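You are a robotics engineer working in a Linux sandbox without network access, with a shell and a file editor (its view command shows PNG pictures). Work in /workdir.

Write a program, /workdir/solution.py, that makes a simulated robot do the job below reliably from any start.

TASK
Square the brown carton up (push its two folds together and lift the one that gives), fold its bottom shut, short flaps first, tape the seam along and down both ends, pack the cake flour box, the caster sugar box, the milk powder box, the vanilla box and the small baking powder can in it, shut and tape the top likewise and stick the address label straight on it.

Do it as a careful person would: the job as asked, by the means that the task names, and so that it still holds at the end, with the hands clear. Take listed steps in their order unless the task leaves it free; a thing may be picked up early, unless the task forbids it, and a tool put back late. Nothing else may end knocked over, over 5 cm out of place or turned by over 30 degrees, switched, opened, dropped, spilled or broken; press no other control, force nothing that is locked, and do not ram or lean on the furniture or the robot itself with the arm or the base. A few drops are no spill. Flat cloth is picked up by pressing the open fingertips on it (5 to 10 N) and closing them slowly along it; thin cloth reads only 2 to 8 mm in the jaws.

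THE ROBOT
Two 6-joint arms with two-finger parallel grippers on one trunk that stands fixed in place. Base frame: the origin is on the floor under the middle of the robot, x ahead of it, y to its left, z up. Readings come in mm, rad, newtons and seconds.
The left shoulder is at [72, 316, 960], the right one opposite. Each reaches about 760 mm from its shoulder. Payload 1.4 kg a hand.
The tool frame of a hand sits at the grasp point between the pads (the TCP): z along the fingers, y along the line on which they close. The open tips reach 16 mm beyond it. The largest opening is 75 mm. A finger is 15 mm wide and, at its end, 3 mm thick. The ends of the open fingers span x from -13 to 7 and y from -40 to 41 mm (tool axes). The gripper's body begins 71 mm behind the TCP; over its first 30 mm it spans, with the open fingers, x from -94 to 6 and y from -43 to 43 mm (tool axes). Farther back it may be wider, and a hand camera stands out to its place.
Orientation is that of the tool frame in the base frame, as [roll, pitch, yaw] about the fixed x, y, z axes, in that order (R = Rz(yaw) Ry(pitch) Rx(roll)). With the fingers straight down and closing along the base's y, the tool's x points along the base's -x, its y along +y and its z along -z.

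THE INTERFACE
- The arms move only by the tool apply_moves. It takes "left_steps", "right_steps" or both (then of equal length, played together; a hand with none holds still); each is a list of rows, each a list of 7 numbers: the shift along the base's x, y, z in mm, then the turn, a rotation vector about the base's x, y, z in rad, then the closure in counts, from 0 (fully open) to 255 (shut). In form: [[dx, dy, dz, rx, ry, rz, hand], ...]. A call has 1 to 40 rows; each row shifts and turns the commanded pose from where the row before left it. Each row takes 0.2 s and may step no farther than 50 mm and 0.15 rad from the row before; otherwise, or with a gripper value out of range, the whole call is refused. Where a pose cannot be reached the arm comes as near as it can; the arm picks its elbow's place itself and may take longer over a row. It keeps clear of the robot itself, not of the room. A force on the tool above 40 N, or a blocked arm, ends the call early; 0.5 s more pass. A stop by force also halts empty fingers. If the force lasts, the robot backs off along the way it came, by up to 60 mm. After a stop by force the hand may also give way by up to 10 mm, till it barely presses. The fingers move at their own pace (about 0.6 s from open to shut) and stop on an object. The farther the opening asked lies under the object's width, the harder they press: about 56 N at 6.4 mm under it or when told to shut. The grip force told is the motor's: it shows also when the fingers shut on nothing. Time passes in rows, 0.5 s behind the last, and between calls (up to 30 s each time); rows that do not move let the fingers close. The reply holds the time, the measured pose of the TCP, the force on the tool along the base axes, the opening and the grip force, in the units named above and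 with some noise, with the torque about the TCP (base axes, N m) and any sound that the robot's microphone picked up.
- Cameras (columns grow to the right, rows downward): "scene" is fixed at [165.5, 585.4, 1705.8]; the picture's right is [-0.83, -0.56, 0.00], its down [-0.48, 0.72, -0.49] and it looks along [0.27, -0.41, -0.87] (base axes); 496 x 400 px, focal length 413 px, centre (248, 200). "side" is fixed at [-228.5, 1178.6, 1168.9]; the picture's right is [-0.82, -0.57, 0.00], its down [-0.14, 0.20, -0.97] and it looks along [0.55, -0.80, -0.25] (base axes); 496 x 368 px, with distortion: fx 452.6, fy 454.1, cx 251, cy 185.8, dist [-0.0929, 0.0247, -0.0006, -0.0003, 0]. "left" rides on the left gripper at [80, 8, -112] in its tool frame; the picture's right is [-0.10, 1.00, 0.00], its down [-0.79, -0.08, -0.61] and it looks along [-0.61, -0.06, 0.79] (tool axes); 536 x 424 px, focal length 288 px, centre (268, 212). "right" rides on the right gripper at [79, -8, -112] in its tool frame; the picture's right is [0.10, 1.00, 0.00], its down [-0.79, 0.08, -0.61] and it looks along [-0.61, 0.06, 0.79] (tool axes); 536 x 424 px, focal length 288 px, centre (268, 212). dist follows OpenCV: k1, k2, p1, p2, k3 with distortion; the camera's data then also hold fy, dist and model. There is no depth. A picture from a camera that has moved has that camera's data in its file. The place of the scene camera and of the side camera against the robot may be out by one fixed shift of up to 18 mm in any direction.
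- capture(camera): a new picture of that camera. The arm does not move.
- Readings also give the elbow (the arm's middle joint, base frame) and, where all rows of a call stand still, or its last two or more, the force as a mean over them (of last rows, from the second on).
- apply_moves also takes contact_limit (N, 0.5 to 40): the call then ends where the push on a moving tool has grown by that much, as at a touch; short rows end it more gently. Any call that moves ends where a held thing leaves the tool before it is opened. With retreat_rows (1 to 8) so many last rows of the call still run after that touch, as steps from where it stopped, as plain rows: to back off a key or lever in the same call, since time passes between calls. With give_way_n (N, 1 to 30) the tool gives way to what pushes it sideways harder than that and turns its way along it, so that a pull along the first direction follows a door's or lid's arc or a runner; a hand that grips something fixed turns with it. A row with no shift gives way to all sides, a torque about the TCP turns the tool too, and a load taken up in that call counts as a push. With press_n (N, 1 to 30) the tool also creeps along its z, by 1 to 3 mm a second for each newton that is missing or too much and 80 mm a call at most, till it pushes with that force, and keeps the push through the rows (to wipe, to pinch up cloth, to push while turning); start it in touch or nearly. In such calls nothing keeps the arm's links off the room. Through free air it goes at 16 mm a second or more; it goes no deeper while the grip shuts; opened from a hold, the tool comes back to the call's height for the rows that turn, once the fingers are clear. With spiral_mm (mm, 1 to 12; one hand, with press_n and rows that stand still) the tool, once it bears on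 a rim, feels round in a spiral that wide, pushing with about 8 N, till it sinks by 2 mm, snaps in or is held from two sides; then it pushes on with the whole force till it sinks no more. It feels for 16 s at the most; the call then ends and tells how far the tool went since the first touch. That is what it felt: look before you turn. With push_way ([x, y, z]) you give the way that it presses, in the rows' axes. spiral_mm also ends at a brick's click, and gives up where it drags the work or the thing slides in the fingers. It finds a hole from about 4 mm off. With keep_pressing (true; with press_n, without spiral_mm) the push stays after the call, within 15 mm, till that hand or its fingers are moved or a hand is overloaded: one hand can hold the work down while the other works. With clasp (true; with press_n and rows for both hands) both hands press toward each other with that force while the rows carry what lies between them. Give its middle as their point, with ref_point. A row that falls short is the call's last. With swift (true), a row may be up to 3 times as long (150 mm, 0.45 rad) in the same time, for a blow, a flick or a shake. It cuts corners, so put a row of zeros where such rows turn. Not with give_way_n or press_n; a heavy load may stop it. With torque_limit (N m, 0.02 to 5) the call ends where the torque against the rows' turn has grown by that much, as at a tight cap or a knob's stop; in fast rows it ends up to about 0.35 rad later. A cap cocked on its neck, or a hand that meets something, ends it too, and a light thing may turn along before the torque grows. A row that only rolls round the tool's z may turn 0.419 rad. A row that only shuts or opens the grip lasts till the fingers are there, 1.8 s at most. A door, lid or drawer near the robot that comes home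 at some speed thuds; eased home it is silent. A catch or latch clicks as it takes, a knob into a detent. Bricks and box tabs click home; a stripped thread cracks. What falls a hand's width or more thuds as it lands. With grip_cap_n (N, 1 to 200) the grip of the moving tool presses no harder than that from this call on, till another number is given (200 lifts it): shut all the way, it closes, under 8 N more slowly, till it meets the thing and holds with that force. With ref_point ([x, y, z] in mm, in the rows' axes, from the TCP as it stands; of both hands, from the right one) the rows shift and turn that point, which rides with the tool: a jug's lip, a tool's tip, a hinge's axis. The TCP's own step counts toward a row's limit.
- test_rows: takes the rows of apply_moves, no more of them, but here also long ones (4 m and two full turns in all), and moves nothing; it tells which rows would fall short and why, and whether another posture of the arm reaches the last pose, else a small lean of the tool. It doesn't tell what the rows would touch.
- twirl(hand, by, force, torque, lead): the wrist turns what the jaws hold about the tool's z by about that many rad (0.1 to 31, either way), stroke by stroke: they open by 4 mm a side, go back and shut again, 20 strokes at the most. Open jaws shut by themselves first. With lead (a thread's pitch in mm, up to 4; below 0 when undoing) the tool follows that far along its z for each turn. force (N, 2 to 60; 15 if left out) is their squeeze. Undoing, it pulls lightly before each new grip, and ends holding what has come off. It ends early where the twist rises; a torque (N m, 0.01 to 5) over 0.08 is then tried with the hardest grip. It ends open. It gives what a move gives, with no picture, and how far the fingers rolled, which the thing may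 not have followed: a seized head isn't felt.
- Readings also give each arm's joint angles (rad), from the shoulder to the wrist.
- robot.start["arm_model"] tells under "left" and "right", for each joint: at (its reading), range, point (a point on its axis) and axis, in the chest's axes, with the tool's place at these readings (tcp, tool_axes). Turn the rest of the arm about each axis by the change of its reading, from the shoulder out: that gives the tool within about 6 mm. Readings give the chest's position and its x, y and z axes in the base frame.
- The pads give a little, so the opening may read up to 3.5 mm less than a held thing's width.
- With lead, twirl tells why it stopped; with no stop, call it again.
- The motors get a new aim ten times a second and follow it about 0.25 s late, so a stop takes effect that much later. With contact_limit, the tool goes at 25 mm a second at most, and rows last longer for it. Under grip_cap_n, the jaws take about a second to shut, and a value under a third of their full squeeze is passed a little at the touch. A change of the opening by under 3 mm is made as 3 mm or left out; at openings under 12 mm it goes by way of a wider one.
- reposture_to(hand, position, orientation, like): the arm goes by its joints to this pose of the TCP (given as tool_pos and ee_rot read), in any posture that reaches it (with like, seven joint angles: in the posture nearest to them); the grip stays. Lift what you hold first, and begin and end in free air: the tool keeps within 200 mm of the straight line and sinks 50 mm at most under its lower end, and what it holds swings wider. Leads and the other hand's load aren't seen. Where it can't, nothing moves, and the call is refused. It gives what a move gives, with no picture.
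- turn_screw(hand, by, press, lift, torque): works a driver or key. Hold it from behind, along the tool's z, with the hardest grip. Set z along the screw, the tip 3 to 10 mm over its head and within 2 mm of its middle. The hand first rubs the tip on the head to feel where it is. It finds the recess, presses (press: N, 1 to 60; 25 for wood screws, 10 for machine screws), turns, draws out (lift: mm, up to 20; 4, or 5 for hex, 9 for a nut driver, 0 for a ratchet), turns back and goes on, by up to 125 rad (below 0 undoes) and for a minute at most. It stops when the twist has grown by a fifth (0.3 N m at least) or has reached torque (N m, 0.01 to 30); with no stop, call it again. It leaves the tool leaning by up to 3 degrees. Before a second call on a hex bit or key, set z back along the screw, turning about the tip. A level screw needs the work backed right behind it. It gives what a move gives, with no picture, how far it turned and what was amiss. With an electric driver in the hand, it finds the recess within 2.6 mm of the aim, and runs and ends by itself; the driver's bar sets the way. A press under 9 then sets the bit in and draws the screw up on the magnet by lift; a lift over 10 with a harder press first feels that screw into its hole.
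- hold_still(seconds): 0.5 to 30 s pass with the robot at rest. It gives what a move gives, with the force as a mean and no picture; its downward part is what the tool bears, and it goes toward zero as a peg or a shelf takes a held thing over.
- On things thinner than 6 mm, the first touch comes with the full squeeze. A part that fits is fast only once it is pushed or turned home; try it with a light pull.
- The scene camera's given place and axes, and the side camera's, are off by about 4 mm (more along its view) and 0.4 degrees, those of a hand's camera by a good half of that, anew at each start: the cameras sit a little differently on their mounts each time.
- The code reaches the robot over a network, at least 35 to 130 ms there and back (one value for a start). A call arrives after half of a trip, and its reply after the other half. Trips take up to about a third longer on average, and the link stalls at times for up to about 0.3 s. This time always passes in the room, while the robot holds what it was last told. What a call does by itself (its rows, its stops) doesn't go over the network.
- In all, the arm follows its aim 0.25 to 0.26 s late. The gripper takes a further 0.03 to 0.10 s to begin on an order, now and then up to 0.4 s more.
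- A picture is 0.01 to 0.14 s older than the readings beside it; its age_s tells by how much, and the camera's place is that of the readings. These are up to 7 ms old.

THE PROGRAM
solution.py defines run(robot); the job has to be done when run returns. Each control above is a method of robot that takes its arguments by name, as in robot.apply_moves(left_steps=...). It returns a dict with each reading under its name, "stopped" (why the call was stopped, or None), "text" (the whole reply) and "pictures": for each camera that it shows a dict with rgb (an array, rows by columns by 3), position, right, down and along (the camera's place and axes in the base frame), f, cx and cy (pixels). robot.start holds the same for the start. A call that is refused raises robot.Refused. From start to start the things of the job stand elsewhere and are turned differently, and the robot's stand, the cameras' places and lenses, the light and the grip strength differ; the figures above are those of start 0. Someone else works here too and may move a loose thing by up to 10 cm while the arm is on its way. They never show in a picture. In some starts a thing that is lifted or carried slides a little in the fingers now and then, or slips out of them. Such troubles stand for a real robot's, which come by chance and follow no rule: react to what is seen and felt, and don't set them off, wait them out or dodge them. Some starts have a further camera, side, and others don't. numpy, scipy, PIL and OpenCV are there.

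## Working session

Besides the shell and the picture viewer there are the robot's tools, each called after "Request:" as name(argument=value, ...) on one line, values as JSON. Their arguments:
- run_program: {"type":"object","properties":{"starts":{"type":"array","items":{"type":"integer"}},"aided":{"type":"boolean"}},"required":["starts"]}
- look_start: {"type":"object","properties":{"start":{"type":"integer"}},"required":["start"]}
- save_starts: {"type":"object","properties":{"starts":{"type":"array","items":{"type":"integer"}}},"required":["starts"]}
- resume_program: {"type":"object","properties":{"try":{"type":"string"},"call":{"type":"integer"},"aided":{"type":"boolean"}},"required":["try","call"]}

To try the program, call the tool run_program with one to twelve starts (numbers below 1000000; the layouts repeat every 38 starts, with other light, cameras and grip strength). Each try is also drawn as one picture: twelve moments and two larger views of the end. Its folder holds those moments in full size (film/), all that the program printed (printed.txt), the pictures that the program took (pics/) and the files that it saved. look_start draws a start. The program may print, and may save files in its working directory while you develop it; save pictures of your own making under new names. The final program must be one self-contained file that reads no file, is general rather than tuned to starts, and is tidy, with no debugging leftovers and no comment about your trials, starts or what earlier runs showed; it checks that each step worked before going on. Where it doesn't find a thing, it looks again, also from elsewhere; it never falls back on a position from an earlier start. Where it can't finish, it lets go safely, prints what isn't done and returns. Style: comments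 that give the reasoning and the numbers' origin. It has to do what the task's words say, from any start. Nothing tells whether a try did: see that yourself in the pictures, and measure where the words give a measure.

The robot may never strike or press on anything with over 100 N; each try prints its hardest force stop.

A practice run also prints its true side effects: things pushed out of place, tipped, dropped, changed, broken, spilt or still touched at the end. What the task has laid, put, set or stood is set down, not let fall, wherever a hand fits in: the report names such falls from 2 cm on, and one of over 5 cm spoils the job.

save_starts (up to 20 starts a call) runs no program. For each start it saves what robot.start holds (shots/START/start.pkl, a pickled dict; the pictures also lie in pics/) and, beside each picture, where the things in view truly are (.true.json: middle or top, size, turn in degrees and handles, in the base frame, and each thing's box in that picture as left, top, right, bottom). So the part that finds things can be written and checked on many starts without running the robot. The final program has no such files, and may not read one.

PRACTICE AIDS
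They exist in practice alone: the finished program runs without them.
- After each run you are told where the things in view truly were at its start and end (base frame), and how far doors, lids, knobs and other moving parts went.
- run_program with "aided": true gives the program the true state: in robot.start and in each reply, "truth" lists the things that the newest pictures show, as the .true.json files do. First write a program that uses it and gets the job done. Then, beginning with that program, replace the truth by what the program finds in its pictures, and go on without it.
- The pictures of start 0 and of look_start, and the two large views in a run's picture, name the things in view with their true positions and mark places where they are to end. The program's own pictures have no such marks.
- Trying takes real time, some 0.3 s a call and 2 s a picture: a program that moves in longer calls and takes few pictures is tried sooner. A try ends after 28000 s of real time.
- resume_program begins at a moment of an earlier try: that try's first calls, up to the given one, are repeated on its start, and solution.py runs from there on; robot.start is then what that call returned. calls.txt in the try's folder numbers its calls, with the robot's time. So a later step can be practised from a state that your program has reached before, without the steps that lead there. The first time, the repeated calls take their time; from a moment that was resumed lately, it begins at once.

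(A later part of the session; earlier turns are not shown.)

```bash
cd /workdir && cat src/a_base.py src/b_robot.py
```

```text
from itertools import product

import cv2
import numpy as np
from scipy.optimize import least_squares
from scipy.sparse.csgraph import dijkstra
from scipy.spatial.distance import cdist
from scipy.spatial.transform import Rotation

# ----------------------------------------------------------------------------------------------
# Geometry. Lengths in mm; a pose is (point, rotation matrix) in the base frame.
# ----------------------------------------------------------------------------------------------
X, Y, Z = np.eye(3)
LEFT, RIGHT = "left", "right"
SIDE = {LEFT: 1, RIGHT: -1}
OTHER = {LEFT: RIGHT, RIGHT: LEFT}


class Trouble(Exception):
    """A step could not be brought about; the message says which."""


def vec(*values):
    return np.array(values, float)


def unit(v):
    return np.asarray(v, float) / np.linalg.norm(v)


def turned(rotvec):
    return cv2.Rodrigues(np.asarray(rotvec, float))[0]


def rot(axis, degrees):
    return turned(unit(axis) * np.radians(degrees))


def rotvec(R):
    return Rotation.from_matrix(R).as_rotvec()


def cross(a, b):
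    return vec(a[1] * b[2] - a[2] * b[1], a[2] * b[0] - a[0] * b[2], a[0] * b[1] - a[1] * b[0])


def frame(z, x=None, y=None):
    """Axes with z as given, and x (or y) as near to the given direction as it can be."""
    z = unit(z)
    if y is None:
        y = cross(z, x)
    x = unit(cross(y, z))
    return np.column_stack([x, cross(z, x), z])


# ----------------------------------------------------------------------------------------------
# The arms. robot.start["arm_model"], turned back to all joints at zero, gives these figures.
# ----------------------------------------------------------------------------------------------
JOINT_RANGE = np.array([[-2.583, 3.019], [-1.536, 2.059], [0.035, 3.054],
                        [-1.536, 1.536], [0.035, 3.107], [-2.059, 2.059]])
UPPER_ARM, FOREARM, FOREARM_KINK, WRIST_LINK = 264.0, np.hypot(245, 60), np.arctan2(60, 245), 74.0
WRIST_TO_TCP = vec(44, 0, 166.3)
JOINT_LEVER = vec(400, 400, 330, 230, 170, 110)    # about how far a radian of each joint moves the hand


def chain(hand, q):
    """Tool pose at joint angles q, and a point on each joint's axis with that axis."""
    s = SIDE[hand]
    out, across = vec(np.cos(q[0]), -s * np.sin(q[0]), 0), vec(s * np.sin(q[0]), np.cos(q[0]), 0)

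    def leaning(angle):
        return out * np.sin(angle) + Z * np.cos(angle)

    foot = vec(60, 300 * s, 960)
    shoulder = foot + 20 * out
    elbow = shoulder + UPPER_ARM * leaning(q[1])
    knuckle = elbow + FOREARM * leaning(q[1] + q[2] - FOREARM_KINK)
    link, normal = leaning(q[1] + q[2] + q[3]), leaning(q[1] + q[2] + q[3] + np.pi / 2)
    wrist = knuckle + WRIST_LINK * link
    z = link * np.sin(q[4]) - s * across * np.cos(q[4])
    x = normal * np.cos(q[5]) - s * cross(z, normal) * np.sin(q[5])
    R = np.column_stack([x, cross(z, x), z])
    points = np.array([foot, shoulder, elbow, knuckle, wrist, wrist])
    axes = np.array([-s * Z, across, across, across, -s * normal, -s * z])
    return wrist + R @ WRIST_TO_TCP, R, points, axes


def pose_at(hand, q):
    return chain(hand, q)[:2]


def joints_for(hand, p, R):
    """Joint angles for a tool pose, and the room (rad) left to the nearest limit; < 0: no reach."""
    s = SIDE[hand]
    wrist = p - R @ WRIST_TO_TCP - vec(60, 300 * s, 960)
    azimuth = np.arctan2(wrist[1], wrist[0])
    out = vec(np.cos(azimuth), np.sin(azimuth), 0)
    z = R[:, 2]
    pitch = np.arctan2(z @ out, z[2])
    if pitch < -1:
        pitch += 2 * np.pi
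    normal = out * np.cos(pitch) - Z * np.sin(pitch)
    r, h = wrist @ out - 20 - WRIST_LINK * np.sin(pitch), wrist[2] - WRIST_LINK * np.cos(pitch)
    span = np.hypot(r, h)
    bend = np.arccos(np.clip((span ** 2 - UPPER_ARM ** 2 - FOREARM ** 2) / (2 * UPPER_ARM * FOREARM), -1, 1))
    q2 = np.arctan2(r, h) - np.arctan2(FOREARM * np.sin(bend), UPPER_ARM + FOREARM * np.cos(bend))
    q3 = bend + FOREARM_KINK
    q = vec(-s * azimuth, q2, q3, pitch - q2 - q3, np.arccos(np.clip(-s * (z @ cross(Z, out)), -1, 1)),
            -s * np.arctan2(-(R[:, 1] @ normal), R[:, 0] @ normal))
    # The last 8 mm before the arm is stretched straight count as out of reach.
    room = min((q - JOINT_RANGE[:, 0]).min(), (JOINT_RANGE[:, 1] - q).min(), (UPPER_ARM + FOREARM - 8 - span) / 100)
    return q, room


def torques(hand, q, force, at):
    """Joint torques (N m) from a force (N) at a point given in tool axes."""
    p, R, points, axes = chain(hand, q)
    return np.einsum("ij,ij->i", np.cross((p + R @ at - points) / 1000, force), axes)


def own_weight(hand, q):
    """Joint torques (N m) from the links' weight; the masses (kg) are those usual for such an arm."""
    p, R, points, axes = chain(hand, q)
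    links = [(1.24, (points[1] + points[2]) / 2), (0.85, (points[2] + points[3]) / 2),
             (0.46, 0.2 * points[3] + 0.8 * points[4]), (0.35, points[4] + 35 * R[:, 2]),
             (0.70, p + R @ vec(-40, 0, -85))]
    total = np.zeros(6)
    for k, (mass, centre) in enumerate(links):
        lever = (centre - points[:k + 2]) / 1000
        total[:k + 2] += 9.81 * mass * (lever[:, 0] * axes[:k + 2, 1] - lever[:, 1] * axes[:k + 2, 0])
    return total


class View:
    """A picture with the pose of its camera (axes: right, down, along)."""

    def __init__(self, picture):
        self.rgb = np.ascontiguousarray(picture["rgb"])
        self.p = vec(*picture["position"])
        self.R = Rotation.from_matrix(np.array([picture["right"], picture["down"], picture["along"]]).T).as_matrix()
        self.f = picture["f"]
        # Pixel centres lie at whole numbers here, half a pixel off the camera's own count.
        self.centre = vec(picture["cx"], picture["cy"]) - 0.5
        self.free = np.ones(self.rgb.shape[:2], bool)
        self.hand = None

    def project(self, points):
        local = (np.asarray(points) - self.p) @ self.R
        return self.centre + self.f * local[..., :2] / np.maximum(local[..., 2:], 1.0)

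    def rays(self, pixels):
        flat = (np.asarray(pixels, float) - self.centre) / self.f
        return np.concatenate([flat, np.ones(flat.shape[:-1] + (1,))], -1) @ self.R.T

    def on_level(self, pixels, z):
        rays = self.rays(pixels)
        return self.p + rays * ((z - self.p[2]) / np.minimum(rays[..., 2:], -1e-3))
# ----------------------------------------------------------------------------------------------
# Moving the soft arms to true poses.
# ----------------------------------------------------------------------------------------------
# A joint comes to rest this far behind its command (measured on free moves, rad).
FRICTION_LAG = np.radians([0.35, 0.75, 0.9, 0.85, 0.8, 0.65])
# Motor torque for each radian of lag (N m), from the lag under known loads.
STIFFNESS = vec(80, 80, 80, 10, 10, 10)
# Give of the gears between a motor and its link (rad for each N m), from bundle-adjusted pictures.
GEAR_GIVE = np.radians([0.04, 0.04, 0.04, 0.35, 0.8, 0.5])
OPEN, SHUT = 0, 255


def jaws(width):
    """The closure in counts for an opening in mm."""
    return int(round(255 * (1 - np.clip(width, 0, 75) / 75)))


class Arm:
    """What is known of one arm: how its true joints differ from the read ones, and its command."""

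    def __init__(self, hand, reading):
        self.hand = hand
        self.offset = np.zeros(6)    # true minus read joint angles, found from pictures
        self.give = GEAR_GIVE.copy()
        self.mount = np.zeros(6)     # error of the camera's stated place (mm) and turn (rad), tool axes
        self.bias = np.zeros(6)      # lag that friction and load don't explain, learnt while moving
        self.way = np.zeros(6)       # the direction in which each joint moved last
        self.load = (0.0, np.zeros(3))    # weight (N) in the hand and its centre in tool axes
        self.held = None             # its shape, as balls in tool axes
        self.push = np.zeros(3)      # force (N) that it is to exert
        self.touch = vec(-3, 0, 16)  # the point, in tool axes, with which it does so
        self.grip = jaws(reading[hand + "_grip_width"])
        self.read(reading)
        self.command = self.read_pose
        self.aim = self.pose()

    def read(self, reading):
        h = self.hand
        self.read_pose = (vec(*reading[h + "_tool_pos"]), Rotation.from_euler("xyz", reading[h + "_ee_rot"]).as_matrix())
        self.q = joints_for(h, *self.read_pose)[0]
        self.force = vec(*reading.get(h + "_mean force", reading[h + "_contact_force"]))
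        self.twist = vec(*reading[h + "_torque"])
        self.width = reading[h + "_grip_width"]

    def load_torque(self, q):
        return torques(self.hand, q, -self.load[0] * Z, self.load[1]) - torques(self.hand, q, self.push, self.touch)

    def true_minus_read(self, q):
        return self.offset + self.give * (own_weight(self.hand, q) + self.load_torque(q))

    def pose(self):
        """The true pose of the tool."""
        return pose_at(self.hand, self.q + self.true_minus_read(self.q))

    def point(self, in_tool):
        p, R = self.pose()
        return p + R @ in_tool

    def reading_for(self, pose):
        """The joint readings at which the tool truly has this pose."""
        q = joints_for(self.hand, *pose)[0]
        return q - self.true_minus_read(q)

    def room(self, pose):
        return joints_for(self.hand, *pose_at(self.hand, self.reading_for(pose)))[1]

    def balls(self, q=None):
        return arm_balls(self.hand, joints_for(self.hand, *self.aim)[0] if q is None else q, self.width, self.held)

    def command_for(self, q):
        return q + self.bias + self.way * FRICTION_LAG - self.load_torque(q) / STIFFNESS

    def row_to(self, command):
        (p0, R0), (p1, R1) = self.command, command
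        self.command = command
        return [*map(float, p1 - p0), *map(float, rotvec(R1 @ R0.T)), int(round(self.grip))]


def between(a, b, t):
    return a[0] + (b[0] - a[0]) * t, turned(rotvec(b[1] @ a[1].T) * t) @ a[1]


def distance(a, b):
    return max(np.linalg.norm(a[0] - b[0]), 250 * np.linalg.norm(rotvec(a[1] @ b[1].T)))


def spaced(way, count=None):
    """Evenly spaced postures along a way through joint space, some 30 mm apart unless a count is given."""
    gone = np.r_[0, np.cumsum(np.linalg.norm(np.diff(way, axis=0) * JOINT_LEVER, axis=1) + 1e-6)]
    at = np.linspace(0, gone[-1], 1 + (count or int(gone[-1] / 30) + 1))[1:]
    return np.column_stack([np.interp(at, gone, joint) for joint in np.transpose(way)])


class Robot:
    """Both arms, moved along true poses."""

    def __init__(self, link):
        self.link = link
        self.arm = {hand: Arm(hand, link.start) for hand in SIDE}
        self.reading = link.start
        self.room = Room()

    def send(self, rows, **options):
        """Play rows for one hand or both; False if a force stopped them."""
        count = len(next(iter(rows.values())))
        for first in range(0, count, 40):
            steps = {hand + "_steps": r[first:first + 40] for hand, r in rows.items()}
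            self.reading = self.link.apply_moves(**steps, **options)
            for arm in self.arm.values():
                arm.read(self.reading)
            if self.reading["stopped"]:
                for hand in rows:
                    arm = self.arm[hand]
                    arm.command, arm.aim = arm.read_pose, arm.pose()
                return False
        return True

    def follow(self, paths, speed=150.0, wait=0, **options):
        """Lead the hands through their lists of waypoints (of equal length) in straight lines.

        A waypoint is a pose, to which the force that the hand is to exert and then its closure may
        be added. speed is in mm/s, a radian of turn counting as 250 mm. wait rows stand still at the end.
        """
        points = {hand: [] for hand in paths}
        last = {hand: (*self.arm[hand].aim, self.arm[hand].push, self.arm[hand].grip) for hand in paths}
        for step in zip(*paths.values()):
            far = max(distance(point, last[hand]) for hand, point in zip(paths, step))
            count = max(1, int(np.ceil(far / min(0.2 * speed, 32.0) - 0.1)))
            for hand, point in zip(paths, step):
                a, b = last[hand], (*point, *last[hand][len(point):])
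                points[hand] += [(*between(a, b, t), a[2] + (b[2] - a[2]) * t, a[3] + (b[3] - a[3]) * t)
                                 for t in np.arange(1, count + 1) / count]
                last[hand] = b
        for hand in paths:
            for point in points[hand]:
                if self.arm[hand].room(point[:2]) < -0.03:
                    raise Trouble(f"the {hand} arm cannot reach {np.round(point[0])}")
        commands = {}
        for hand in paths:
            arm = self.arm[hand]
            turning_point = arm.reading_for(arm.aim)
            commands[hand] = []
            for p, R, push, grip in points[hand] + points[hand][-1:] * wait:
                arm.aim, arm.push = (p, R), push
                q = arm.reading_for(arm.aim)
                # The allowance for friction swings over as a joint turns back, within 0.4 degrees.
                arm.way = np.clip(arm.way + (q - turning_point) / 0.0035, -1, 1)
                turning_point = q
                commands[hand].append((*pose_at(hand, np.clip(arm.command_for(q), *(JOINT_RANGE + [0.01, -0.01]).T)), grip))
        return self.play(commands, **options)

    def play(self, commands, **options):
        """Send commanded poses (and closures) as rows, splitting steps over the limits of 50 mm and 0.15 rad."""
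        rows = {hand: [] for hand in commands}
        for step in zip(*commands.values()):
            starts = [self.arm[hand].command for hand in commands]
            parts = int(max(max(np.linalg.norm(b[0] - a[0]) / 49, np.linalg.norm(rotvec(b[1] @ a[1].T)) / 0.148)
                            for a, b in zip(starts, step))) + 1
            for hand, a, b in zip(commands, starts, step):
                arm = self.arm[hand]
                arm.grip = b[2] if len(b) > 2 else arm.grip
                rows[hand] += [arm.row_to(between(a, b, (k + 1) / parts)) for k in range(parts)]
        return self.send(rows, **options)

    def line(self, hand, p=None, R=None, push=None, **options):
        arm = self.arm[hand]
        pose = [now if new is None else new for new, now in zip((p, R, push), (*arm.aim, arm.push))]
        return self.follow({hand: [pose]}, **options)

    def shift(self, hand, by, **options):
        return self.line(hand, self.arm[hand].aim[0] + by, **options)

    def arc(self, hand, pose, start=None, count=6):
        """Poses on the way that turns all joints evenly, which stays within their ranges."""
        q0, q1 = (joints_for(hand, *end[:2])[0] for end in (start or self.arm[hand].aim, pose))
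        return [pose_at(hand, q0 + (q1 - q0) * k / count) for k in range(1, count)] + [pose]

    def swing(self, goals, **options):
        return self.follow({hand: self.arc(hand, pose) for hand, pose in goals.items()}, **options)

    def travel(self, goals, speed=220.0, **options):
        """Take hands to their goals by free ways: together if they stay apart, else one after the other."""
        if len(goals) == 2:
            ways = {hand: self.room.route(self.arm[hand], goal, None) for hand, goal in goals.items()}
            count = max(len(spaced(way)) for way in ways.values())
            ways = {hand: spaced(way, count) for hand, way in ways.items()}
            apart = [apartness(self.arm[LEFT].balls(a), self.arm[RIGHT].balls(b)) for a, b in zip(ways[LEFT], ways[RIGHT])]
            if min(apart) >= min(35, apart[0] - 2, apart[-1] - 2):
                return self.follow({hand: [pose_at(hand, q) for q in way] for hand, way in ways.items()}, speed, **options)
        # The hand whose goal lies farther from the other hand goes first.
        for hand in sorted(goals, key=lambda h: -apartness(self.arm[h].balls(joints_for(h, *goals[h][:2])[0]), self.arm[OTHER[h]].balls())):
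            way = spaced(self.room.route(self.arm[hand], goals[hand], self.arm[OTHER[hand]].balls()))
            self.follow({hand: [pose_at(hand, q) for q in way]}, speed, **options)

    def settle(self, *hands, within=1.5, tries=3):
        """In free air: nudge the joints that friction has left off their aim."""
        for _ in range(tries):
            commands = {}
            for hand in hands:
                arm = self.arm[hand]
                p, R = arm.pose()
                if max(np.linalg.norm(p - arm.aim[0]), 120 * np.linalg.norm(rotvec(R @ arm.aim[1].T))) < within:
                    continue
                q = arm.reading_for(arm.aim)
                error = q - arm.q
                off = np.abs(error) > np.radians([0.1, 0.12, 0.12, 0.25, 0.25, 0.4])
                onward = off & (error * arm.way > 0)
                arm.bias = np.clip(arm.bias + np.where(onward, 0.9 * error, 0.4 * error * off), -0.06, 0.06)
                arm.way = np.where(off & ~onward, 0.8 * np.sign(error), arm.way)
                commands[hand] = [pose_at(hand, arm.command_for(q))] * 2
            if not commands:
                return
            self.play(commands)

    def grip(self, closures, wait=2, **options):
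        for hand, closure in closures.items():
            self.arm[hand].grip = closure
        return self.play({hand: [self.arm[hand].command] * wait for hand in closures}, **options)

    def look(self, hand):
        """A picture from a hand's camera, placed by the arm's true pose."""
        arm = self.arm[hand]
        view = View(self.link.capture(camera=hand)["pictures"][hand])
        p, R = arm.read_pose
        view.hand, view.q, view.torque = hand, arm.q, own_weight(hand, arm.q) + arm.load_torque(arm.q)
        view.on_tool = R.T @ (view.p - p), R.T @ view.R
        view.free = clear_of_fingers(view.rgb.shape[:2], arm.width)
        place(view, arm)
        return view


def place(view, arm, play=0.0):
    """Set a hand picture's pose from its joint readings; play is an extra turn of each joint."""
    p, R = pose_at(view.hand, view.q + arm.offset + arm.give * view.torque + play)
    view.p = p + R @ (view.on_tool[0] + arm.mount[:3])
    view.R = R @ turned(arm.mount[3:]) @ view.on_tool[1]


def clear_of_fingers(shape, width):
    """Where a hand's picture is not hidden by its own gripper (outlines read off such pictures)."""
    hidden = np.zeros(shape, np.uint8)
    hidden[295:] = 1
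    inward = 2.0 * (75 - width) / 2
    for side in (-1, 1):
        outline = [(76 - inward, 156), (58 - inward, 172), (58 - 1.3 * inward, 300), (250 - 2.2 * inward, 300)]
        cv2.fillConvexPoly(hidden, np.int32([(268 + side * u, v) for u, v in outline]), 1)
    return hidden == 0
```

```bash
cd /workdir && cat src/b_room.py src/c_calib.py src/d_carton.py
```

```text
# ----------------------------------------------------------------------------------------------
# Keeping clear: the things are boxes, and an arm is a cloud of points and balls.
# ----------------------------------------------------------------------------------------------
TABLE = 740.0


class Box:
    def __init__(self, p, R, size):
        self.p, self.R, self.size = np.asarray(p, float), R, np.asarray(size, float)

    def corners(self):
        return self.p + (np.array(list(product((-0.5, 0.5), repeat=3))) * self.size) @ self.R.T


def gaps(balls, boxes):
    """The least distance from balls (x, y, z, radius) to each box; below zero they are inside."""
    axes = np.array([box.R for box in boxes])
    local = balls[:, :3] @ axes - np.einsum("bi,bij->bj", np.array([box.p for box in boxes]), axes)[:, None]
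    over = np.abs(local) - np.array([box.size for box in boxes])[:, None] / 2
    return (np.linalg.norm(np.maximum(over, 0), axis=2) + np.minimum(over.max(2), 0) - balls[:, 3]).min(1)


def apartness(a, b):
    return (cdist(a[:, :3], b[:, :3]) - a[:, 3:] - b[:, 3]).min()


def carried(balls, p, R):
    return np.column_stack([p + balls[:, :3] @ R.T, balls[:, 3]])


def rod(a, b, radius, count):
    return np.column_stack([np.linspace(a, b, count), np.full(count, radius)])


# The gripper in tool axes, as stated and as measured in the scene camera's pictures: a finger is a
# wedge from its 20 x 3 mm end to its 110 x 25 mm root; behind come rail, motor and camera.
FINGER = np.vstack([rod((x0, y0, 16), (x1, y1, -58), 0, 8) for y0, y1 in ((0, 0), (3, 25))
                    for x0, x1 in zip(np.linspace(-13, 7, 5), np.linspace(-107, 7, 5))])
HAND_BODY = np.vstack([rod((x, -33, -75), (x, 33, -75), 12, 5) for x in np.linspace(-88, -6, 5)]
                      + [rod((-44, 0, -110), (-44, 0, -170), 30, 3), rod((-83, 0, -98), (-83, 0, -98), 18, 1),
                         rod((0, 0, -122), (55, 0, -122), 8, 4), rod((82, -8, -123), (82, 8, -123), 21, 2)])


def arm_balls(hand, q, width, held=None):
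    """The arm from the elbow on, with what it holds (balls in tool axes)."""
    p, R, points, axes = chain(hand, q)
    finger, normal = FINGER + [0, width / 2, 0, 0], -SIDE[hand] * axes[4]
    on_tool = [finger, finger * [1, -1, 1, 1], HAND_BODY] + ([] if held is None else [held])
    knuckle = points[3] - 40 * normal
    return np.vstack([carried(np.vstack(on_tool), p, R), rod(points[4] - 70 * normal, points[4] - 40 * normal, 32, 2),
                      rod(knuckle - 14 * axes[3], knuckle + 14 * axes[3], 35, 2), rod(points[2], points[3], 30, 8)])


class Room:
    """The things round the arms, each a list of boxes under its name."""

    def __init__(self):
        square = np.eye(3)
        self.things = {"table": [Box((700, 0, TABLE - 50), square, (1060, 1800, 100))],
                       "robot": [Box((34, 0, 830), square, (268, 840, 66)), Box((0, 0, 1300), square, (70, 70, 900))]}

    def boxes(self, but=()):
        return [box for name, boxes in self.things.items() if name not in but for box in boxes]

    def clearance(self, balls, others=None, but=()):
        least = gaps(balls, self.boxes(but)).min()
        if others is not None:
            least = min(least, apartness(balls, others))
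        return least

    def route(self, arm, goal, others, margin=24.0):
        """Postures that take an arm to a goal with the margin kept, save near ends that have less.

        The shortest way over a net of postures is tried, and where it fails that link is struck out.
        """
        hand, width = arm.hand, max(arm.width, 75 * (1 - arm.grip / 255))

        def free(q):
            return self.clearance(arm_balls(hand, q, width, arm.held), others)

        ends = [joints_for(hand, *pose[:2])[0] for pose in (arm.aim, goal)]
        allowed = [(pose, free(q)) for pose, q in zip((arm.aim, goal), ends)]

        def fine(q):
            here = pose_at(hand, q)
            return free(q) >= min(margin, *(have - 2 + 0.2 * np.linalg.norm(here[0] - pose[0]) for pose, have in allowed))

        def steps(a, b):
            count = int(np.abs((b - a) * JOINT_LEVER).sum() / 22) + 1
            return [a + (b - a) * (k + 1) / count for k in range(count)]

        dice, nodes, verdicts = np.random.default_rng(0), list(ends), {}
        for spread in (0, 0.12, 0.25, 0.4, 0.5):
            if spread:
                near = [joints_for(hand, p + far * way, R)[0] for p, R in (arm.aim[:2], goal[:2]) for far in (250 * spread, 500 * spread)
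                        for way in (Z, -R[:, 2], unit(Z - R[:, 2]), SIDE[hand] * Y, -X)]
                near += [ends[0] + dice.uniform(-0.1, 1.1) * (ends[1] - ends[0]) + dice.normal(0, spread, 6) for _ in range(50)]
                nodes += [q for q in np.clip(near, *(JOINT_RANGE + [0.06, -0.06]).T)
                          if joints_for(hand, *pose_at(hand, q))[1] > 0.03 and fine(q)]
            lengths = cdist(np.array(nodes) * JOINT_LEVER, np.array(nodes) * JOINT_LEVER) + 40
            for _ in range(120):
                for (i, j), good in verdicts.items():
                    lengths[i, j] *= good
                before = dijkstra(lengths, indices=0, return_predecessors=True)[1]
                if before[1] < 0:
                    break
                way = [1]
                while way[0] != 0:
                    way.insert(0, before[way[0]])
                for i, j in zip(way, way[1:]):
                    if (i, j) not in verdicts:
                        between_them = steps(nodes[i], nodes[j])
                        verdicts[i, j] = verdicts[j, i] = all(map(fine, between_them[1::2] + between_them[::2]))
                    if not verdicts[i, j]:
                        break
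                else:
                    return [nodes[i] for i in way]
        raise Trouble(f"the {hand} arm finds no free way to {np.round(goal[0])}")
# ----------------------------------------------------------------------------------------------
# Calibration: the joints' offsets, from how the same spots appear in pictures from many postures.
# ----------------------------------------------------------------------------------------------
def feature_tracks(views):
    """Spots seen in two or more pictures, as lists of (picture number, pixel)."""
    sift, matcher, found = cv2.SIFT_create(1200, contrastThreshold=0.015), cv2.BFMatcher(), []
    for view in views:
        keys, marks = sift.detectAndCompute(cv2.cvtColor(view.rgb, cv2.COLOR_RGB2GRAY), view.free.astype(np.uint8))
        # OpenCV's SIFT reports places a quarter pixel too far right and down.
        found.append((np.array([k.pt for k in keys]).reshape(-1, 2) - 0.25, marks))
    parent = {}

    def root(item):
        while parent.setdefault(item, item) != item:
            item = parent[item]
        return item

    for i, a in enumerate(views):
        for j, b in enumerate(views[:i]):
            if min(len(found[i][0]), len(found[j][0])) < 12:
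                continue
            pairs = np.array([(m.queryIdx, m.trainIdx) for m, second in matcher.knnMatch(found[i][1], found[j][1], k=2)
                              if m.distance < 0.75 * second.distance]).reshape(-1, 2)
            if len(pairs) < 10:
                continue
            flat_a, flat_b = (found[i][0][pairs[:, 0]] - a.centre) / a.f, (found[j][0][pairs[:, 1]] - b.centre) / b.f
            agree = cv2.findEssentialMat(flat_a, flat_b, np.eye(3), cv2.RANSAC, 0.99, 1 / a.f)[1]
            if agree is not None and agree.sum() >= 9:
                for m, n in pairs[agree.ravel() > 0]:
                    parent[root((i, m))] = root((j, n))
    groups = {}
    for item in list(parent):
        groups.setdefault(root(item), []).append(item)
    return [[(i, found[i][0][k]) for i, k in group] for group in groups.values()
            if len({i for i, _ in group}) == len(group)]


def meeting_point(origins, directions):
    """The point nearest to several rays, and how well they fix it (0: parallel)."""
    d = directions / np.linalg.norm(directions, axis=1, keepdims=True)
    across = np.eye(3) - d[:, :, None] * d[:, None, :]
    total = across.sum(0)
    return np.linalg.solve(total + 1e-9 * np.eye(3), np.einsum("nij,nj->i", across, origins)), np.linalg.eigvalsh(total)[0]


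def pixel_slopes(view, points):
    """How pixels move with their points (n, 2, 3) and with a shift and turn of the camera (n, 2, 6)."""
    lever = points - view.p
    local = lever @ view.R
    slope = np.zeros((len(points), 2, 3))
    slope[:, 0, 0] = slope[:, 1, 1] = 1
    slope[:, :, 2] = -local[:, :2] / local[:, 2:]
    slope = (view.f / local[:, 2])[:, None, None] * slope @ view.R.T
    return slope, np.concatenate([-slope, np.cross(slope, lever[:, None, :])], 2)


def camera_slopes(view):
    """How a hand camera shifts and turns with each joint (6, 6), and with its mount (6, 6)."""
    _, R, points, axes = chain(view.hand, view.q)
    return np.hstack([np.cross(axes, view.p - points), axes]).T, np.kron(np.eye(2), R)


# Spread of the unknowns before any picture: joint offsets and play (measured over many postures), the
# gears' give, and the mount (the stated 2 mm and 0.25 degrees).
OFFSET_SPREAD = np.radians([0.6, 0.6, 0.6, 2.5, 2.5, 2.5])
PLAY_SPREAD = np.radians([0.18, 0.1, 0.1, 0.2, 0.2, 0.2])
ARM_SPREAD = np.r_[OFFSET_SPREAD, 0.5 * GEAR_GIVE, [1.5] * 3, np.radians([0.2] * 3)]


class Calibration:
    """Bundle adjustment over both arms' unknowns (18 each) and each picture's joint play (6)."""

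    def __init__(self, arms, views):
        self.arms, self.views = arms, views
        self.values = np.zeros(36 + 6 * len(views))
        self.spread = np.r_[ARM_SPREAD, ARM_SPREAD, np.tile(PLAY_SPREAD, len(views))]
        self.apply()
        points, sightings = [], []
        for track in feature_tracks(views):
            origins = np.array([views[i].p for i, _ in track])
            point, firmness = meeting_point(origins, np.array([views[i].rays(pixel) for i, pixel in track]))
            # Keep what lies on or over the table, seen from two sides, and off by no more than 9 degrees.
            miss = max(np.linalg.norm(views[i].project(point) - pixel) for i, pixel in track)
            if firmness > 0.01 and miss < 45 and 150 < point[0] < 1100 and abs(point[1]) < 800 and 660 < point[2] < 1200:
                sightings += [(i, len(points), *pixel) for i, pixel in track]
                points.append(point)
        self.points, sightings = np.array(points).reshape(-1, 3), np.array(sightings).reshape(-1, 4)
        self.seen_in, self.seen, self.pixels = sightings[:, 0].astype(int), sightings[:, 1].astype(int), sightings[:, 2:]
        self.miss = np.zeros(len(sightings))

    def apply(self):
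        for k, hand in enumerate(SIDE):
            arm, own = self.arms[hand], self.values[18 * k:18 * k + 18]
            arm.offset, arm.give, arm.mount = own[:6].copy(), GEAR_GIVE + own[6:12], own[12:].copy()
        for i, view in enumerate(self.views):
            place(view, self.arms[view.hand], self.values[36 + 6 * i:42 + 6 * i])

    def camera_by_values(self, i):
        view, slopes = self.views[i], np.zeros((6, len(self.values)))
        by_joint, by_mount = camera_slopes(view)
        first = 18 * list(SIDE).index(view.hand)
        slopes[:, first:first + 18] = np.hstack([by_joint, by_joint * view.torque, by_mount])
        slopes[:, 36 + 6 * i:42 + 6 * i] = by_joint
        return slopes

    def step(self, tolerance, more=None):
        """One Gauss-Newton step; sightings off by over tolerance pixels count less and less.

        more: a further normal matrix and gradient over the cameras' shifts and turns.
        """
        n, m = len(self.views), len(self.points)
        cameras, gradient = np.zeros((6 * n, 6 * n)), np.zeros(6 * n)
        mixed, own, own_gradient = np.zeros((6 * n, m, 3)), np.tile(1e-5 * np.eye(3), (m, 1, 1)), np.zeros((m, 3))
        for i, view in enumerate(self.views):
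            mine, block = self.seen_in == i, slice(6 * i, 6 * i + 6)
            which = self.seen[mine]
            error = view.project(self.points[which]) - self.pixels[mine]
            self.miss[mine] = np.linalg.norm(error, axis=1)
            # A feature's place is good to about 0.4 pixels.
            weight = 1 / (0.4 * np.sqrt(1 + (self.miss[mine] / tolerance) ** 2))
            by_point, by_camera = (s * weight[:, None, None] for s in pixel_slopes(view, self.points[which]))
            error = error * weight[:, None]
            cameras[block, block] = np.einsum("nki,nkj->ij", by_camera, by_camera)
            gradient[block] = np.einsum("nki,nk->i", by_camera, error)
            mixed[block, which] = np.einsum("nki,nkj->inj", by_camera, by_point)
            own[which] += np.einsum("nki,nkj->nij", by_point, by_point)
            own_gradient[which] += np.einsum("nki,nk->ni", by_point, error)
        inverse = np.linalg.inv(own)
        reduced = np.einsum("cmi,mij->cmj", mixed, inverse).reshape(6 * n, -1)
        cameras -= reduced @ mixed.reshape(6 * n, -1).T
        gradient -= reduced @ own_gradient.ravel()
        if more is not None:
            cameras, gradient = cameras + more[0], gradient + more[1]
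        slopes = np.vstack([self.camera_by_values(i) for i in range(n)]) * self.spread
        normal = slopes.T @ cameras @ slopes + np.eye(len(self.values))
        change = -np.linalg.solve(normal, slopes.T @ gradient + self.values / self.spread)
        self.values += change * self.spread
        self.points -= np.einsum("mij,mj->mi", inverse, own_gradient + np.einsum("cmi,c->mi", mixed, slopes @ change))
        self.apply()
        self.covariance = np.linalg.inv(normal) * np.outer(self.spread, self.spread)

    def solve(self):
        for k in range(22):
            self.step(max(0.6, 20 * 0.8 ** k))
        return [int(np.sum((self.miss < 1.5) & np.isin(self.seen_in, [i for i, v in enumerate(self.views) if v.hand == hand])))
                for hand in SIDE]


def pointing(tilt, toward=0.0, roll=0.0):
    """Tool axes with the fingers raised by tilt degrees from straight down, toward that azimuth."""
    return rot(Z, toward) @ rot(Y, -tilt) @ frame(-Z, x=-X) @ rot(Z, roll)


# Postures of the left arm for the survey (the right one mirrors them): place, tilt, azimuth, roll.
# They keep 200 mm over the table, short of the leaflet, and turn every wrist joint both ways.
SURVEY = [((230, 420, 1080), 18, 5, 0), ((350, 400, 1000), 8, 0, -40), ((340, 400, 1020), 45, -55, -25),
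          ((330, 230, 1000), 55, -20, 45), ((290, 150, 1090), 22, -20, 0), ((370, 190, 1000), 22, -10, 65),
          ((380, 220, 980), 50, 5, -60), ((270, 300, 1100), 35, 20, -20)]


def survey_pose(hand, place, tilt, toward, roll):
    s = SIDE[hand]
    return vec(*place) * [1, s, 1], pointing(tilt, s * toward, s * roll)


def survey(robot):
    """Look over the table from all survey postures and calibrate the arms from the pictures."""
    views = []
    for posture in SURVEY:
        robot.swing({hand: survey_pose(hand, *posture) for hand in SIDE}, speed=160, wait=2)
        views += [robot.look(hand) for hand in SIDE]
    calibration = Calibration(robot.arm, views)
    calibration.solve()
    for arm in robot.arm.values():
        arm.aim = arm.pose()
    return calibration
# ----------------------------------------------------------------------------------------------
# The carton: four walls round a parallelogram, and eight flaps. Sizes as measured in pictures.
# ----------------------------------------------------------------------------------------------
LONG, WIDE, HIGH, FLAP, CARD = 220.0, 150.0, 101.0, 75.0, 3.5
BOTTOM, TOP = -1, 1
FRONT, BACK = "front", "back"
WALLS = (FRONT, RIGHT, BACK, LEFT)


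class Carton:
    """Middle p, and axes R: along the seam (to the left), front to back wall, bottom to top.

    skew is the angle by which the end walls have risen from flat (90 degrees: square), and flaps
    holds how far each (end, wall) flap is folded in (90 degrees: shut).
    """

    def __init__(self, p, R, skew=90.0, flaps=None):
        self.p, self.R, self.skew = p, R, skew
        self.flaps = dict(flaps or {(end, wall): 0.0 for end in (BOTTOM, TOP) for wall in WALLS})

    def wall(self, name):
        """The middle of a wall's inner face, its outward normal, its direction and its width."""
        along, across, up = self.R.T
        rising = across * np.sin(np.radians(self.skew)) - along * np.cos(np.radians(self.skew))
        if name in SIDE:
            return self.p + SIDE[name] * LONG / 2 * along, SIDE[name] * cross(rising, up), rising, WIDE
        s = 1 if name == BACK else -1
        return self.p + s * WIDE / 2 * rising, s * across, along, LONG

    def hinge(self, end, name):
        """The middle of a flap's crease; the short flaps' lies one card's thickness farther in."""
        return self.wall(name)[0] + end * (HIGH / 2 - CARD * (name in SIDE)) * self.R[:, 2]

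    def flap(self, end, name, angle=None):
        """The way from a flap's crease to its free edge, and its outward normal."""
        angle = np.radians(self.flaps[end, name] if angle is None else angle)
        out, up = self.wall(name)[1], end * self.R[:, 2]
        return up * np.cos(angle) - out * np.sin(angle), out * np.cos(angle) + up * np.sin(angle)

    def boxes(self):
        panels = []
        for name in WALLS:
            middle, out, _, width = self.wall(name)
            panels.append(Box(middle + CARD / 2 * out, frame(self.R[:, 2], y=out), (width, CARD, HIGH)))
            for end in (BOTTOM, TOP):
                way, normal = self.flap(end, name)
                panels.append(Box(self.hinge(end, name) + FLAP / 2 * way + CARD / 2 * normal, frame(way, y=normal),
                                  (width - 2 * CARD * (name in SIDE), CARD, FLAP)))
        return panels
```

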